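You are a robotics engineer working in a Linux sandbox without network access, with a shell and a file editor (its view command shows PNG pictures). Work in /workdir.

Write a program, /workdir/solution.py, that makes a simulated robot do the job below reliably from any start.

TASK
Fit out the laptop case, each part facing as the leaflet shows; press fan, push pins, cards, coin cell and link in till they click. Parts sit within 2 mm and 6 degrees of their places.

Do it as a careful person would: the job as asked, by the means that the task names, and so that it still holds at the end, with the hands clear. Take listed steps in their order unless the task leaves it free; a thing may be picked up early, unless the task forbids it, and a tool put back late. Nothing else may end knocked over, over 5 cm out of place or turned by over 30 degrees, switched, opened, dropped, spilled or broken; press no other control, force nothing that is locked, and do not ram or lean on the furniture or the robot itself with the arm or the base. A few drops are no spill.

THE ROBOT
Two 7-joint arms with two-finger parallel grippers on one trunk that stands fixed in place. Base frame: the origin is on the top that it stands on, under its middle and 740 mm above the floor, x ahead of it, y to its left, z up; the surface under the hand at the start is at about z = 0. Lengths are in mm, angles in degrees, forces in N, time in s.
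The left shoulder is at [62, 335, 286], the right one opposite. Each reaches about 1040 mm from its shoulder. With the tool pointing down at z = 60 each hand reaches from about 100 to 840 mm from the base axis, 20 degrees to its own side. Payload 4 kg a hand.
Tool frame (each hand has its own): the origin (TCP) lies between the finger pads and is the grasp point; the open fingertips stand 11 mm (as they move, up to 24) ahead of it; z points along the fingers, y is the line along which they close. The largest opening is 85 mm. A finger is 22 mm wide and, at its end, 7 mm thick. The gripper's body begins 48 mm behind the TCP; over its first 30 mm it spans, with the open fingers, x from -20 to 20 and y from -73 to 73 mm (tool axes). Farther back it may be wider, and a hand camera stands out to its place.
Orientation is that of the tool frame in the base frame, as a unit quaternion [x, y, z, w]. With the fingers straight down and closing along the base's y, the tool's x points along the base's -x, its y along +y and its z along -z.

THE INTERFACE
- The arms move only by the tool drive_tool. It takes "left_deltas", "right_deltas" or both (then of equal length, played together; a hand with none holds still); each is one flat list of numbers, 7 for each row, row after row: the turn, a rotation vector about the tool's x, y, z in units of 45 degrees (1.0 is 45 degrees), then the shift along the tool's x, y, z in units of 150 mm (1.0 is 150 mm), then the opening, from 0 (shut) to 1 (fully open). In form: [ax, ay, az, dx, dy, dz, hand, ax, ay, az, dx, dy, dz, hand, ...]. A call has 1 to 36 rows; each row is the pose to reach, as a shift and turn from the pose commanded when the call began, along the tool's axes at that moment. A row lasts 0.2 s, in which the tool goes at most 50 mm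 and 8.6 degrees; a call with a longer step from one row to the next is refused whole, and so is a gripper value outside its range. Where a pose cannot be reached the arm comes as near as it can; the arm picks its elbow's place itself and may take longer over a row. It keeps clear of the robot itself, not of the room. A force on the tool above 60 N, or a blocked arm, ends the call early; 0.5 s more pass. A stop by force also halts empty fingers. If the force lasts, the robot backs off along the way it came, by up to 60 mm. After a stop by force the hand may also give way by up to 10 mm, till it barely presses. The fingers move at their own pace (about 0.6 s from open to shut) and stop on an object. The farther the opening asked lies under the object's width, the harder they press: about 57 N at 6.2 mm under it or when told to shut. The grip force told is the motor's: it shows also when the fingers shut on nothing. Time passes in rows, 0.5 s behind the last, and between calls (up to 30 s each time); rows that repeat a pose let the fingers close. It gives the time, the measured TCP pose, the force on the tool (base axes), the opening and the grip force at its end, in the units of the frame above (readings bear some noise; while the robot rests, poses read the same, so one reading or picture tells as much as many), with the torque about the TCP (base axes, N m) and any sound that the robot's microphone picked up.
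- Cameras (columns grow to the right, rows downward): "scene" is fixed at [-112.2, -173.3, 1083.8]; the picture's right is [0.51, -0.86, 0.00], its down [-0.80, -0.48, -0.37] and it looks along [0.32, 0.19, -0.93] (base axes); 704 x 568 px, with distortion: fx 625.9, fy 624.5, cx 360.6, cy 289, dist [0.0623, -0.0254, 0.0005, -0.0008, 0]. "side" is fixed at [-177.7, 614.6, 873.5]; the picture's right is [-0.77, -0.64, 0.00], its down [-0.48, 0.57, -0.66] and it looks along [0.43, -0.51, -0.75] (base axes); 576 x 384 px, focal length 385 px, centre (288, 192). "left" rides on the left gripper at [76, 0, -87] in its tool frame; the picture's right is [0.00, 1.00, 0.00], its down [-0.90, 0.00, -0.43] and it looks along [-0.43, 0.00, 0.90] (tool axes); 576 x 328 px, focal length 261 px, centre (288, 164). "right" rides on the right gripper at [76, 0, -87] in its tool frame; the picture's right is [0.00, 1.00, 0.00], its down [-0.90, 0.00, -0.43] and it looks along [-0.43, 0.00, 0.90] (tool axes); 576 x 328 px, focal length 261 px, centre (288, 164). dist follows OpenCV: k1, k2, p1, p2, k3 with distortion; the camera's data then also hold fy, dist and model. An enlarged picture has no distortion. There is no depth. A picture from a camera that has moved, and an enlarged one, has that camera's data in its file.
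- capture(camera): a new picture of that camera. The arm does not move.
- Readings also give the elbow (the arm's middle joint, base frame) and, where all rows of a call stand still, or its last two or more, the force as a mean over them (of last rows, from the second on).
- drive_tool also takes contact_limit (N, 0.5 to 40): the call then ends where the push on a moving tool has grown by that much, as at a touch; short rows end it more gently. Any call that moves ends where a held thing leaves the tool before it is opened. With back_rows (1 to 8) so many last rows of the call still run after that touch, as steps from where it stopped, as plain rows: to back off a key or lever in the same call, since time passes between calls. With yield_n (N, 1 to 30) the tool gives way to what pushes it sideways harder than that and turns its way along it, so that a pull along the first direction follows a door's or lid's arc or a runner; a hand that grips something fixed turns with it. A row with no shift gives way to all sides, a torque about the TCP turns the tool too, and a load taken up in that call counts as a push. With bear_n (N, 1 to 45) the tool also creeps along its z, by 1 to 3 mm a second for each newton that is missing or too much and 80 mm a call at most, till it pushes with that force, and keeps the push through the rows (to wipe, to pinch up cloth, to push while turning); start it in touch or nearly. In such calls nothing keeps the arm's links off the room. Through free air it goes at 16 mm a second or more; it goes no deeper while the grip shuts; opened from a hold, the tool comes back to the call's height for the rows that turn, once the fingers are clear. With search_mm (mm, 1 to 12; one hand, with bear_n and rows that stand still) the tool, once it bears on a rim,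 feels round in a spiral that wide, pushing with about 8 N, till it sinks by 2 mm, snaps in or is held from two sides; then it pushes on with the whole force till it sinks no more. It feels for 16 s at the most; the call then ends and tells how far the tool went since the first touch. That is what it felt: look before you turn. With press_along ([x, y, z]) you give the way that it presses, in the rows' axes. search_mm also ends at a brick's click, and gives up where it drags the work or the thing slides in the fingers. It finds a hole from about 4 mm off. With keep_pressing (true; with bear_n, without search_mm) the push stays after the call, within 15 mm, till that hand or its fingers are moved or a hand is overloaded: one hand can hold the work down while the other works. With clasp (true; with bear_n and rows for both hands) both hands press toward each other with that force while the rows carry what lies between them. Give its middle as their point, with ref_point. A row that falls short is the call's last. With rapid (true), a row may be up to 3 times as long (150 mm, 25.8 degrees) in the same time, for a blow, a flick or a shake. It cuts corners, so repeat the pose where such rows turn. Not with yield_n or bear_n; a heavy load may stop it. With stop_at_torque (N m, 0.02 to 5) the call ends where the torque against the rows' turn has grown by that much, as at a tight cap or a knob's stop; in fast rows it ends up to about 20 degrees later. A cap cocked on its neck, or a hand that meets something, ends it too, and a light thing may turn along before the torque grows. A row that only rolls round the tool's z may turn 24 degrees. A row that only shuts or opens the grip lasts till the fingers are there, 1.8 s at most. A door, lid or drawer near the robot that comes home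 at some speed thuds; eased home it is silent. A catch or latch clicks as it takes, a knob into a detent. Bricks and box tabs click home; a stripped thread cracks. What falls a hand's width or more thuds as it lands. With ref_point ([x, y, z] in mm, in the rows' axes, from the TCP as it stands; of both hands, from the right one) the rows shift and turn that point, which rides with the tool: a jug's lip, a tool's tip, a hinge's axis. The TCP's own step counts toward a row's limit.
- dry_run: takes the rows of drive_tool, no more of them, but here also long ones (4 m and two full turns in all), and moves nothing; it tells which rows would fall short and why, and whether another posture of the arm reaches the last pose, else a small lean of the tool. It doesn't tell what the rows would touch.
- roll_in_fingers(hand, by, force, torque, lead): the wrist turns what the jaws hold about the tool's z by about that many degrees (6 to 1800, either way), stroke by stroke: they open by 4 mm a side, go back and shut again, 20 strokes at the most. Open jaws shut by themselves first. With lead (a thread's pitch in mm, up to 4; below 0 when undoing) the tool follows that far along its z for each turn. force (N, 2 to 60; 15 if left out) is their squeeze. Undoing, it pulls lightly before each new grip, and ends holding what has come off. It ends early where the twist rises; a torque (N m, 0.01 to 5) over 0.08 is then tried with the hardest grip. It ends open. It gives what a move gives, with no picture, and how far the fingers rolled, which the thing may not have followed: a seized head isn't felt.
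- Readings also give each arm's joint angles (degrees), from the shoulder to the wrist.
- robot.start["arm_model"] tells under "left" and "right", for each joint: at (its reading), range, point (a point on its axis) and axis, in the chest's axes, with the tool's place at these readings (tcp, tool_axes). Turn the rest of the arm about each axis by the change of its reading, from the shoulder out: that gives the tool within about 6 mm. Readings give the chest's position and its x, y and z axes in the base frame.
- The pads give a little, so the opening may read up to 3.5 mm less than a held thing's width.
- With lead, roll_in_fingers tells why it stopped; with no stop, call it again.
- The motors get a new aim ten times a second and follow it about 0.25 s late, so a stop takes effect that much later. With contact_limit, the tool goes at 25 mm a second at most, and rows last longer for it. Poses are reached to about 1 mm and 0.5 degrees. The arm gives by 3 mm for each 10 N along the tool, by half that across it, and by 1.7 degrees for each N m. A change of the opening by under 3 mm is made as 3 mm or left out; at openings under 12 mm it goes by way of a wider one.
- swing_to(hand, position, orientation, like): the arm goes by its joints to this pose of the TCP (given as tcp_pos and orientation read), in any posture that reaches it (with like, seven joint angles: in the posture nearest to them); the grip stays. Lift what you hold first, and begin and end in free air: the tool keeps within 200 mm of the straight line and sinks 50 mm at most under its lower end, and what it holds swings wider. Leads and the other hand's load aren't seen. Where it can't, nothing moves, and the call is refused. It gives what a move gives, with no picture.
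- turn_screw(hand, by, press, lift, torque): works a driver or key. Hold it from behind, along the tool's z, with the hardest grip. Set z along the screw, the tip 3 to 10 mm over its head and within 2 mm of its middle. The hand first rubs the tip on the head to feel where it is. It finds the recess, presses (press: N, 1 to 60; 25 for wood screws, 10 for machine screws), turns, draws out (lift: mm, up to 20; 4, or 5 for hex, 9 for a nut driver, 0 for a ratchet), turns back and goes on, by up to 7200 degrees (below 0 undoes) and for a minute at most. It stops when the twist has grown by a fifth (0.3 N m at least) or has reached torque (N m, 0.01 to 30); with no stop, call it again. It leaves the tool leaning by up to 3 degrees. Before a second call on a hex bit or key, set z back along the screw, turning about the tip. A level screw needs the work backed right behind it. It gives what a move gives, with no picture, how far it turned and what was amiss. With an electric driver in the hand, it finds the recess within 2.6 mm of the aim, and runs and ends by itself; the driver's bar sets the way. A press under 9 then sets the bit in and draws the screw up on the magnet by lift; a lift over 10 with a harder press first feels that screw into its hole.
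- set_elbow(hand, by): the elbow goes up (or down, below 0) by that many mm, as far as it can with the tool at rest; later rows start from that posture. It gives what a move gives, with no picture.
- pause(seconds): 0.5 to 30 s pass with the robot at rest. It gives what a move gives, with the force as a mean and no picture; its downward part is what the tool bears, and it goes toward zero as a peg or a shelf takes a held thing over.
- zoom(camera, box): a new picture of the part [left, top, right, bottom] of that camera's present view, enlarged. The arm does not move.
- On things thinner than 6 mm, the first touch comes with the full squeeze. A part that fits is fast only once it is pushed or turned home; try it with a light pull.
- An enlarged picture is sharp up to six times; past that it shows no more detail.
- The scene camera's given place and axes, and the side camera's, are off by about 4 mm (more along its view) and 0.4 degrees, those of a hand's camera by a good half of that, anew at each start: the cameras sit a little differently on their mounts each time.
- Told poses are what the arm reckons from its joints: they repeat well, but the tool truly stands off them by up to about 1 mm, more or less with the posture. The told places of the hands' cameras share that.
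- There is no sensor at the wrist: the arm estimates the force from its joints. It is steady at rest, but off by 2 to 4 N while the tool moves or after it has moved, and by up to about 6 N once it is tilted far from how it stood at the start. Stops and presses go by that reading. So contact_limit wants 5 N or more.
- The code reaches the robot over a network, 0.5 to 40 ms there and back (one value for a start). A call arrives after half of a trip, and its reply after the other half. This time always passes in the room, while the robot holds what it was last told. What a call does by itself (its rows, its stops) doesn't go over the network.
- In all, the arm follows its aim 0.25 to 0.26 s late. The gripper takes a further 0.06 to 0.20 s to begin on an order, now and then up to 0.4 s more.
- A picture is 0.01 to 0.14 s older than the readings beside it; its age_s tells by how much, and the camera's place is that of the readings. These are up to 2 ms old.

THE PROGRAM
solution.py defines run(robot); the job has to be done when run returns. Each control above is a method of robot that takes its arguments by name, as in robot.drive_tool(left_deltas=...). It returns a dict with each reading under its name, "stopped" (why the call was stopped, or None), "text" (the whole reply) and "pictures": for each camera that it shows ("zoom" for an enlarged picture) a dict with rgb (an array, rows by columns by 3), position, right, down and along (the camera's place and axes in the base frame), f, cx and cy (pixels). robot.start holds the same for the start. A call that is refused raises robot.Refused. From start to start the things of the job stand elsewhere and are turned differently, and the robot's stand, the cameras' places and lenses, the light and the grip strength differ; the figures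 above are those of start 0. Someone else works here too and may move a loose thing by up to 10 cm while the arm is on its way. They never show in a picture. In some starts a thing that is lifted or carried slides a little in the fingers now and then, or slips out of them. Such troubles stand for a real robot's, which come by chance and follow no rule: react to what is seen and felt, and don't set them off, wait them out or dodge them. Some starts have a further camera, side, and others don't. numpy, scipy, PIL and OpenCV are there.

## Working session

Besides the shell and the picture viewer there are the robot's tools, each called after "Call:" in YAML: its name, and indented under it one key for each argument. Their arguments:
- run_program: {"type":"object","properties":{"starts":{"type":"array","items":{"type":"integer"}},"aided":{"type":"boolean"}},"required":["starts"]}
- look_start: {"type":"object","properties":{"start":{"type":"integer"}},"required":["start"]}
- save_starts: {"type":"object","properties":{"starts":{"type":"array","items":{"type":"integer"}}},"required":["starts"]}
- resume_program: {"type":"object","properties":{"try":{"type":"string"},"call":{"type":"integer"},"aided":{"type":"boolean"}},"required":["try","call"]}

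Start 0 reads:
clock: 0.0
left_tcp_pos: [455.0, 68.1, 247.4]
left_orientation: [0.0, 1.0, 0.0, 0.0]
left_contact_force: [0.0, 0.0, 0.0]
left_wrist_torque: [0.0, 0.0, 0.0]
left_opening: 85.1
left_gripper_force: 0.0
left_joint angles: [19.2, 27.1, -21.9, 84.6, 10.4, 70.3, 137.6]
left_elbow: [241.0, 272.8, 662.0]
right_tcp_pos: [474.4, -265.8, 324.2]
right_orientation: [0.001, 1.0, 0.0, 0.001]
right_contact_force: [0.0, 0.0, 0.0]
right_wrist_torque: [0.0, 0.0, 0.0]
right_opening: 85.1
right_gripper_force: 0.1
right_joint angles: [-36.1, 33.2, -77.0, 84.0, 32.3, 88.0, 140.2]
right_elbow: [236.1, -471.1, 641.1]
chest position: [-0.1, -0.1, 285.8]
chest axes: [[1.0, -0.0002, 0.0], [0.0002, 1.0, 0.0], [0.0, 0.0, 1.0]]
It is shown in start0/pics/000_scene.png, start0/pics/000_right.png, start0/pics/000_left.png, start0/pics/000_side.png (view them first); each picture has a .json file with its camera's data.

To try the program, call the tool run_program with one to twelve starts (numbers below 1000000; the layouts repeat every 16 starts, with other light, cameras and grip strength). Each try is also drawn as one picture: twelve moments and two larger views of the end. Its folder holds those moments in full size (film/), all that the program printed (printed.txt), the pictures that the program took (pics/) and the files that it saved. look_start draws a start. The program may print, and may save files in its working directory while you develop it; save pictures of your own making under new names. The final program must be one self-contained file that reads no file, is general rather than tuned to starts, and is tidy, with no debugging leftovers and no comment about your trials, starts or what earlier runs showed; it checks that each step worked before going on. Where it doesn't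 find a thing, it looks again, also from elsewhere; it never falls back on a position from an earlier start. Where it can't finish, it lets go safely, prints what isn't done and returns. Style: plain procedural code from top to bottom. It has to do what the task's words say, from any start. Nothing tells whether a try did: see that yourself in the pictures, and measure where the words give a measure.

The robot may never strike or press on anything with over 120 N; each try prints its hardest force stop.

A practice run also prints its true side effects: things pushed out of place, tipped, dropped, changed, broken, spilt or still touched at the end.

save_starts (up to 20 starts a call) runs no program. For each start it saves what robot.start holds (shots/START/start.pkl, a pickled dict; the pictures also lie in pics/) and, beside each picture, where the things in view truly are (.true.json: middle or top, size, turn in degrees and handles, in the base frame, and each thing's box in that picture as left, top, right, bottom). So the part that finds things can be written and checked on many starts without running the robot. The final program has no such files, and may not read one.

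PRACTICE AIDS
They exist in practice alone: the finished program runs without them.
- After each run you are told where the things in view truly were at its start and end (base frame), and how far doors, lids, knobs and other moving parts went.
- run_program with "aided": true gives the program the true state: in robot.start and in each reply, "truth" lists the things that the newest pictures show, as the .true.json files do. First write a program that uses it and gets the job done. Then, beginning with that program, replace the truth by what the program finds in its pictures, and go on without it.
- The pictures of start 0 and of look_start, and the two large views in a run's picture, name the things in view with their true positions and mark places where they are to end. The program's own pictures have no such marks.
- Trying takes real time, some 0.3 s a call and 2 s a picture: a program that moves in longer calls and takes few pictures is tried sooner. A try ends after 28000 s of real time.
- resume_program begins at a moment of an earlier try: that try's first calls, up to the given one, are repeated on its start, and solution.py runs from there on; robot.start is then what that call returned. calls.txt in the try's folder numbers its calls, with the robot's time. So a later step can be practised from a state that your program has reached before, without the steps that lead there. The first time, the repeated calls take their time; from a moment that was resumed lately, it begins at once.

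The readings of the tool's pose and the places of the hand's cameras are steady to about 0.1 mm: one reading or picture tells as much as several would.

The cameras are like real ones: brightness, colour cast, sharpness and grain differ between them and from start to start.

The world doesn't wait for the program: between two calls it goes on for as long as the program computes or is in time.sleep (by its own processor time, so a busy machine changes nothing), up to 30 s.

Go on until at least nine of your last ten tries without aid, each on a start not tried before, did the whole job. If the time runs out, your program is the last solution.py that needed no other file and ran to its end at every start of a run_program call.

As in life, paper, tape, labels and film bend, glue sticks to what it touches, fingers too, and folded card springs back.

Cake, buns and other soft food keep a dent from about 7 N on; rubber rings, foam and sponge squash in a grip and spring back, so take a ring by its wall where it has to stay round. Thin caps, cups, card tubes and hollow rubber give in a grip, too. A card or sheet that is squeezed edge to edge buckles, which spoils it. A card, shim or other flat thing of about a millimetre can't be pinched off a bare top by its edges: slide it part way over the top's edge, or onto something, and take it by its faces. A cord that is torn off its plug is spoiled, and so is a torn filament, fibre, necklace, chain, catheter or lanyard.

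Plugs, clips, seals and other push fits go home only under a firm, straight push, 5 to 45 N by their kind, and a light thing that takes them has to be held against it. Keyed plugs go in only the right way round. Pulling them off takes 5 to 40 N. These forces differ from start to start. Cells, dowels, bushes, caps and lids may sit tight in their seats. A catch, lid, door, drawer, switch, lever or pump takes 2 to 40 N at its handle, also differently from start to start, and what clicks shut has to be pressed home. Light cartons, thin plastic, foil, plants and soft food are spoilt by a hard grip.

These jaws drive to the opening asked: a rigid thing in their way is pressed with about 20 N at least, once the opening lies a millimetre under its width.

```bash
cd /workdir; ls -laR . | head -60; cat start0/pics/*.json | head -200; nproc; free -g; python3 -V
```

```text
.:
total 16
drwxr-xr-x  4 agent agent 4096 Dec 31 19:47 .
drwxr-xr-x 22 root  root  4096 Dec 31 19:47 ..
drwxr-xr-x  2 agent agent 4096 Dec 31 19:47 pics
drwxr-xr-x  3 agent agent 4096 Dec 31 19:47 start0

./pics:
total 8
drwxr-xr-x 2 agent agent 4096 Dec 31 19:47 .
drwxr-xr-x 4 agent agent 4096 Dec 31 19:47 ..

./start0:
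total 12
drwxr-xr-x 3 agent agent 4096 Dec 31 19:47 .
drwxr-xr-x 4 agent agent 4096 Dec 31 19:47 ..
drwxr-xr-x 2 agent agent 4096 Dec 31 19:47 pics

./start0/pics:
total 1488
drwxr-xr-x 2 agent agent   4096 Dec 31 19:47 .
drwxr-xr-x 3 agent agent   4096 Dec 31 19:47 ..
-rw-r--r-- 1 agent agent    189 Jan  1  1970 000_left.json
-rw-r--r-- 1 agent agent 253412 Jan  1  1970 000_left.png
-rw-r--r-- 1 agent agent    194 Jan  1  1970 000_right.json
-rw-r--r-- 1 agent agent 277366 Jan  1  1970 000_right.png
-rw-r--r-- 1 agent agent    277 Jan  1  1970 000_scene.json
-rw-r--r-- 1 agent agent 641129 Jan  1  1970 000_scene.png
-rw-r--r-- 1 agent agent    196 Jan  1  1970 000_side.json
-rw-r--r-- 1 agent agent 321329 Jan  1  1970 000_side.png
{"position": [379.8, 68.5, 334.0], "right": [-0.0, 1.0, 0.0005], "down": [0.9029, -0.0003, 0.4298], "along": [0.4298, 0.0005, -0.9029], "f": 261.4, "cx": 288.0, "cy": 164.0, "age_s": 0.025}{"position": [399.1, -265.2, 411.2], "right": [0.0015, 1.0, 0.0004], "down": [0.9025, -0.0015, 0.4307], "along": [0.4307, -0.0002, -0.9025], "f": 261.4, "cx": 288.0, "cy": 164.0, "age_s": 0.043}{"position": [-112.2, -173.3, 1083.8], "right": [0.5121, -0.8589, 0.0], "down": [-0.7968, -0.4751, -0.3732], "along": [0.3206, 0.1911, -0.9277], "f": 625.9, "cx": 360.6, "cy": 289.0, "fy": 624.5, "dist": [0.0623, -0.0254, 0.0005, -0.0008, 0], "model": "radial", "age_s": 0.062}{"position": [-177.7, 614.6, 873.5], "right": [-0.7665, -0.6423, 0.0], "down": [-0.4807, 0.5736, -0.6633], "along": [0.426, -0.5084, -0.7483], "f": 385.1, "cx": 288.0, "cy": 192.0, "age_s": 0.063}2
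               total        used        free      shared  buff/cache   available
Mem:               3           0           3           0           0           3
Swap:              0           0           0
Python 3.13.15
```

View /workdir/start0/pics/000_scene.png

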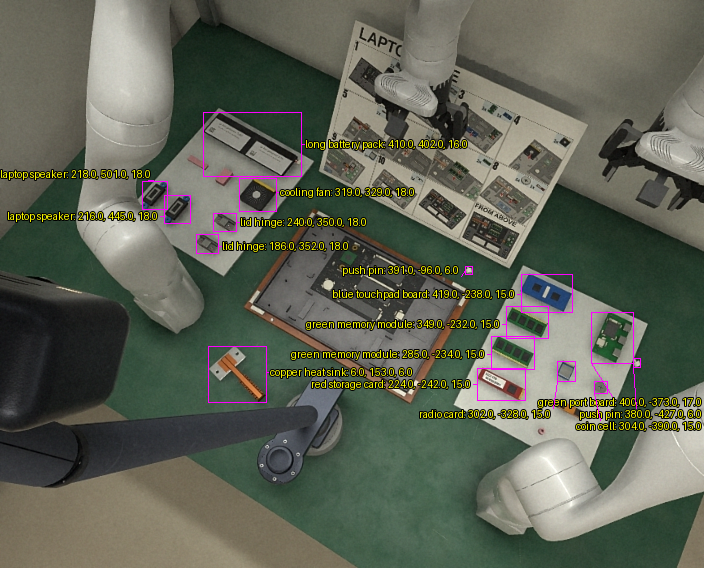

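View /workdir/start0/pics/000_left.png

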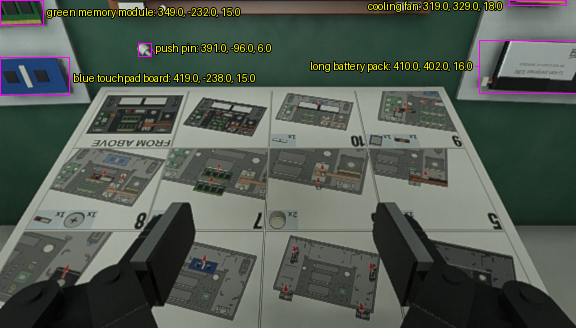

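View /workdir/start0/pics/000_right.png

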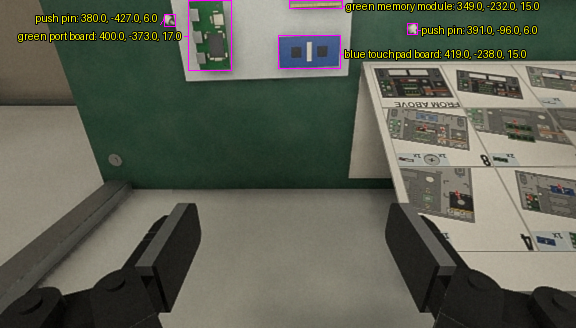

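View /workdir/start0/pics/000_side.png

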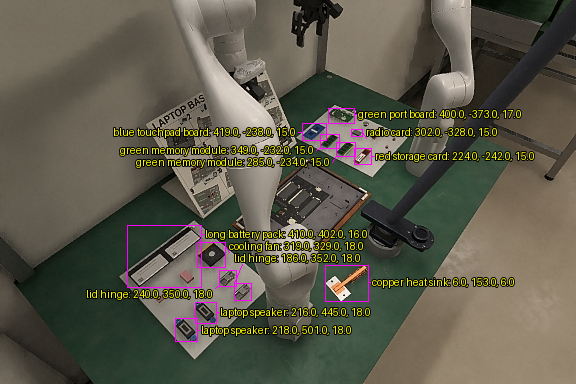

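Call:
save_starts:
  starts: [0,1,2,3,4,5,6,7,8,9,10,11,12,13,14,15]

```text
shots/0: start.pkl, pics/000_scene.true.json, pics/000_right.true.json, pics/000_left.true.json, pics/000_side.true.json
shots/1: start.pkl, pics/000_scene.true.json, pics/000_right.true.json, pics/000_left.true.json, pics/000_side.true.json
shots/2: start.pkl, pics/000_scene.true.json, pics/000_right.true.json, pics/000_left.true.json, pics/000_side.true.json
shots/3: start.pkl, pics/000_scene.true.json, pics/000_right.true.json, pics/000_left.true.json, pics/000_side.true.json
shots/4: start.pkl, pics/000_scene.true.json, pics/000_right.true.json, pics/000_left.true.json, pics/000_side.true.json
shots/5: start.pkl, pics/000_scene.true.json, pics/000_right.true.json, pics/000_left.true.json, pics/000_side.true.json
shots/6: start.pkl, pics/000_scene.true.json, pics/000_right.true.json, pics/000_left.true.json, pics/000_side.true.json
shots/7: start.pkl, pics/000_scene.true.json, pics/000_right.true.json, pics/000_left.true.json, pics/000_side.true.json
shots/8: start.pkl, pics/000_scene.true.json, pics/000_right.true.json, pics/000_left.true.json, pics/000_side.true.json
shots/9: start.pkl, pics/000_scene.true.json, pics/000_right.true.json, pics/000_left.true.json, pics/000_side.true.json
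shots/10: start.pkl, pics/000_scene.true.json, pics/000_right.true.json, pics/000_left.true.json, pics/000_side.true.json
shots/11: start.pkl, pics/000_scene.true.json, pics/000_right.true.json, pics/000_left.true.json, pics/000_side.true.json
shots/12: start.pkl, pics/000_scene.true.json, pics/000_right.true.json, pics/000_left.true.json, pics/000_side.true.json
shots/13: start.pkl, pics/000_scene.true.json, pics/000_right.true.json, pics/000_left.true.json, pics/000_side.true.json
shots/14: start.pkl, pics/000_scene.true.json, pics/000_right.true.json, pics/000_left.true.json, pics/000_side.true.json
shots/15: start.pkl, pics/000_scene.true.json, pics/000_right.true.json, pics/000_left.true.json, pics/000_side.true.json
```

```bash
cd /workdir; ls -R shots/0; cat shots/0/pics/000_scene.true.json; echo; python3 -c "
import pickle
d=pickle.load(open('shots/0/start.pkl','rb'))
for k,v in d.items():
    if k=='pictures':
        for c,p in v.items(): print(c,{a:(b.shape if hasattr(b,'shape') and b.ndim==3 else b) for a,b in p.items()})
    else: print(k,repr(v))
"; pip list 2>/dev/null
```

```text
shots/0:
pics
start.pkl

shots/0/pics:
000_left.json
000_left.png
000_left.true.json
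000_right.json
000_right.png
000_right.true.json
000_scene.json
000_scene.png
000_scene.true.json
000_side.json
000_side.png
000_side.true.json
{"time_s": 0.0, "things": [{"name": "blue touchpad board", "centre": [419.0, -238.0, 15.0], "size": [84.0, 40.0, 3.0], "yaw": -88.0, "tilt": 0, "foot_top_z": [13.0, 16.0], "box": [521, 274, 572, 312]}, {"name": "long battery pack", "centre": [410.0, 402.0, 16.0], "size": [208.0, 54.0, 6.0], "yaw": -92.0, "tilt": 0, "foot_top_z": [13.0, 19.0], "box": [203, 112, 301, 176]}, {"name": "laptop speaker", "centre": [218.0, 501.0, 18.0], "size": [22.0, 68.0, 9.0], "yaw": -92.0, "tilt": 0, "foot_top_z": [13.0, 22.0], "box": [142, 181, 167, 209]}, {"name": "lid hinge", "centre": [240.0, 350.0, 18.0], "size": [40.0, 19.0, 9.0], "yaw": -92.0, "tilt": 0, "foot_top_z": [13.0, 22.0], "box": [213, 213, 236, 231]}, {"name": "laptop speaker", "centre": [216.0, 445.0, 18.0], "size": [22.0, 68.0, 9.0], "yaw": -92.0, "tilt": 0, "foot_top_z": [13.0, 22.0], "box": [164, 195, 190, 223]}, {"name": "lid hinge", "centre": [186.0, 352.0, 18.0], "size": [40.0, 19.0, 9.0], "yaw": -92.0, "tilt": 0, "foot_top_z": [13.0, 22.0], "box": [196, 234, 218, 253]}, {"name": "copper heat sink", "centre": [6.0, 153.0, 6.0], "size": [108.0, 60.0, 12.0], "yaw": 76.0, "tilt": 6, "foot_top_z": [-6.0, 18.0], "box": [208, 346, 266, 402]}, {"name": "green port board", "centre": [400.0, -373.0, 17.0], "size": [44.0, 84.0, 7.0], "yaw": -88.0, "tilt": 0, "foot_top_z": [13.0, 20.0], "box": [591, 312, 633, 363]}, {"name": "cooling fan", "centre": [319.0, 329.0, 18.0], "size": [52.0, 52.0, 9.0], "yaw": -92.0, "tilt": 0, "foot_top_z": [13.0, 22.0], "box": [239, 178, 276, 211]}, {"name": "push pin", "centre": [391.0, -96.0, 6.0], "size": [11.0, 11.0, 14.0], "yaw": 44.0, "tilt": 90, "foot_top_z":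 [0.0, 11.0], "box": [465, 266, 472, 274]}, {"name": "push pin", "centre": [380.0, -427.0, 6.0], "size": [11.0, 11.0, 14.0], "yaw": -64.0, "tilt": 100, "foot_top_z": [-2.0, 14.0], "box": [633, 358, 640, 367]}, {"name": "green memory module", "centre": [349.0, -232.0, 15.0], "size": [68.0, 30.0, 4.0], "yaw": -88.0, "tilt": 0, "foot_top_z": [13.0, 17.0], "box": [506, 306, 548, 338]}, {"name": "green memory module", "centre": [285.0, -234.0, 15.0], "size": [68.0, 30.0, 4.0], "yaw": 92.0, "tilt": 0, "foot_top_z": [13.0, 17.0], "box": [491, 336, 534, 369]}, {"name": "red storage card", "centre": [224.0, -242.0, 15.0], "size": [80.0, 22.0, 4.0], "yaw": -88.0, "tilt": 0, "foot_top_z": [13.0, 17.0], "box": [477, 368, 525, 400]}, {"name": "coin cell", "centre": [304.0, -390.0, 15.0], "size": [20.0, 20.0, 3.0], "yaw": -88.0, "tilt": 0, "foot_top_z": [13.0, 16.0], "box": [594, 381, 607, 393]}, {"name": "radio card", "centre": [302.0, -328.0, 15.0], "size": [22.0, 30.0, 4.0], "yaw": -88.0, "tilt": 0, "foot_top_z": [13.0, 17.0], "box": [557, 361, 575, 381]}]}
stopped None
text 'clock: 0.0\nleft_tcp_pos: [455.0, 68.1, 247.4]\nleft_orientation: [0.0, 1.0, 0.0, 0.0]\nleft_contact_force: [0.0, 0.0, 0.0]\nleft_wrist_torque: [0.0, 0.0, 0.0]\nleft_opening: 85.1\nleft_gripper_force: 0.0\nleft_joint angles: [19.2, 27.1, -21.9, 84.6, 10.4, 70.3, 137.6]\nleft_elbow: [241.0, 272.8, 662.0]\nright_tcp_pos: [474.4, -265.8, 324.2]\nright_orientation: [0.001, 1.0, 0.0, 0.001]\nright_contact_force: [0.0, 0.0, 0.0]\nright_wrist_torque: [0.0, 0.0, 0.0]\nright_opening: 85.1\nright_gripper_force: 0.1\nright_joint angles: [-36.1, 33.2, -77.0, 84.0, 32.3, 88.0, 140.2]\nright_elbow: [236.1, -471.1, 641.1]\nchest position: [-0.1, -0.1, 285.8]\nchest axes: [[1.0, -0.0002, 0.0], [0.0002, 1.0, 0.0], [0.0, 0.0, 1.0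]]'
clock 0.0
left_tcp_pos [455.0, 68.1, 247.4]
left_orientation [0.0, 1.0, 0.0, 0.0]
left_contact_force [0.0, 0.0, 0.0]
left_wrist_torque [0.0, 0.0, 0.0]
left_opening 85.1
left_gripper_force 0.0
left_joint angles [19.2, 27.1, -21.9, 84.6, 10.4, 70.3, 137.6]
left_elbow [241.0, 272.8, 662.0]
right_tcp_pos [474.4, -265.8, 324.2]
right_orientation [0.001, 1.0, 0.0, 0.001]
right_contact_force [0.0, 0.0, 0.0]
right_wrist_torque [0.0, 0.0, 0.0]
right_opening 85.1
right_gripper_force 0.1
right_joint angles [-36.1, 33.2, -77.0, 84.0, 32.3, 88.0, 140.2]
right_elbow [236.1, -471.1, 641.1]
chest position [-0.1, -0.1, 285.8]
chest axes [[1.0, -0.0002, 0.0], [0.0002, 1.0, 0.0], [0.0, 0.0, 1.0]]
scene {'position': array([-112.2, -173.3, 1083.8]), 'right': array([ 0.5121, -0.8589,  0.    ]), 'down': array([-0.7968, -0.4751, -0.3732]), 'along': array([ 0.3206,  0.1911, -0.9277]), 'f': 625.9, 'cx': 360.6, 'cy': 289.0, 'fy': 624.5, 'dist': array([ 0.0623, -0.0254,  0.0005, -0.0008,  0.    ]), 'model': 'radial', 'age_s': 0.062, 'rgb': (568, 704, 3)}
right {'position': array([ 399.1, -265.2,  411.2]), 'right': array([1.5e-03, 1.0e+00, 4.0e-04]), 'down': array([ 0.9025, -0.0015,  0.4307]), 'along': array([ 4.307e-01, -2.000e-04, -9.025e-01]), 'f': 261.4, 'cx': 288.0, 'cy': 164.0, 'age_s': 0.043, 'rgb': (328, 576, 3)}
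left {'position': array([379.8,  68.5, 334. ]), 'right': array([-0.e+00,  1.e+00,  5.e-04]), 'down': array([ 9.029e-01, -3.000e-04,  4.298e-01]), 'along': array([ 4.298e-01,  5.000e-04, -9.029e-01]), 'f': 261.4, 'cx': 288.0, 'cy': 164.0, 'age_s': 0.025, 'rgb': (328, 576, 3)}
side {'position': array([-177.7,  614.6,  873.5]), 'right': array([-0.7665, -0.6423,  0.    ]), 'down': array([-0.4807,  0.5736, -0.6633]), 'along': array([ 0.426 , -0.5084, -0.7483]), 'f': 385.1, 'cx': 288.0, 'cy': 192.0, 'age_s': 0.063, 'rgb': (384, 576, 3)}
arm_model {'left': {'at': [19.24, 27.07, -21.87, 84.6, 10.4, 70.33, 137.56], 'range': [[-175.0, 175.0], [-126.0, 126.0], [-175.0, 175.0], [2.0, 145.0], [-175.0, 175.0], [-117.0, 117.0], [-175.0, 175.0]], 'point': [[60.0, 330.0, -128.3], [61.8, 335.1, 0.0], [154.3, 309.5, 187.4], [240.7, 273.1, 375.8], [381.6, 135.8, 306.7], [455.1, 68.3, 271.0], [455.0, 68.3, 103.6]], 'axis': [[0.0, 0.0, -1.0], [0.3296, 0.9441, 0.0], [0.4296, -0.15, 0.8905], [0.619, 0.7669, -0.1695], [0.695, -0.6354, -0.3366], [0.6749, 0.7379, 0.0005], [0.0003, 0.0003, -1.0]], 'slides': [False, False, False, False, False, False, False], 'tcp': [455.1, 68.3, -38.5], 'tool_axes': [[-1.0, 0.0, -0.0003], [0.0, 1.0, 0.0003], [0.0003, 0.0003, -1.0]]}, 'right': {'at': [-36.06, 33.23, -76.99, 83.95, 32.33, 87.96, 140.18], 'range': [[-175.0, 175.0], [-126.0, 126.0], [-175.0, 175.0], [2.0, 145.0], [-175.0, 175.0], [-117.0, 117.0], [-175.0, 175.0]], 'point': [[60.0, -330.0, -128.3], [56.8, -334.3, 0.0], [146.3, -407.4, 176.0], [236.1, -471.0, 355.4], [392.9, -333.6, 351.6], [474.2, -265.8, 347.9], [474.3, -265.6, 180.5]], 'axis': [[0.0, 0.0, 1.0], [0.5886, 0.8084, 0.0], [-0.4431, 0.3226, -0.8364], [-0.5263, 0.6617, 0.534], [-0.7684, -0.6391, 0.0346], [-0.6395, 0.7688, -0.0005], [-0.0011,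 -0.0002, 1.0]], 'slides': [False, False, False, False, False, False, False], 'tcp': [474.5, -265.6, 38.4], 'tool_axes': [[-1.0, 0.0012, -0.0011], [0.0012, 1.0, 0.0002], [0.0011, 0.0002, -1.0]]}}
```

```bash
cd /workdir; ls shots/*/pics/*side.png; python3 -c "
import cv2,numpy as np,scipy,PIL
print(cv2.__version__,np.__version__,scipy.__version__,PIL.__version__)
for k in range(4):
    ims=[cv2.imread(f'shots/{i}/pics/000_scene.png') for i in range(4*k,4*k+4)]
    print([i.shape for i in ims])
    cv2.imwrite(f'/tmp/m{k}.png',np.vstack([np.hstack(ims[:2]),np.hstack(ims[2:])]))
"; python3 -c "import matplotlib" ; python3 -c "import torch"; python3 -c "import sklearn"; which gcc g++ cc
```

```text
shots/0/pics/000_side.png
shots/1/pics/000_side.png
shots/10/pics/000_side.png
shots/11/pics/000_side.png
shots/12/pics/000_side.png
shots/13/pics/000_side.png
shots/14/pics/000_side.png
shots/15/pics/000_side.png
shots/2/pics/000_side.png
shots/3/pics/000_side.png
shots/4/pics/000_side.png
shots/5/pics/000_side.png
shots/6/pics/000_side.png
shots/7/pics/000_side.png
shots/8/pics/000_side.png
shots/9/pics/000_side.png
4.12.0 2.3.5 1.16.1 12.3.0
[(568, 704, 3), (568, 704, 3), (568, 704, 3), (568, 704, 3)]
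[(568, 704, 3), (568, 704, 3), (568, 704, 3), (568, 704, 3)]
[(568, 704, 3), (568, 704, 3), (568, 704, 3), (568, 704, 3)]
[(568, 704, 3), (568, 704, 3), (568, 704, 3), (568, 704, 3)]Traceback (most recent call last):
  File "<string>", line 1, in <module>
    import matplotlib
ModuleNotFoundError: No module named 'matplotlib'
Traceback (most recent call last):
  File "<string>", line 1, in <module>
    import torch
ModuleNotFoundError: No module named 'torch'
Traceback (most recent call last):
  File "<string>", line 1, in <module>
    import sklearn
ModuleNotFoundError: No module named 'sklearn'
which: no gcc in (/usr/local/sbin:/usr/local/bin:/usr/sbin:/usr/bin:/sbin:/bin)
which: no g++ in (/usr/local/sbin:/usr/local/bin:/usr/sbin:/usr/bin:/sbin:/bin)
which: no cc in (/usr/local/sbin:/usr/local/bin:/usr/sbin:/usr/bin:/sbin:/bin)
```

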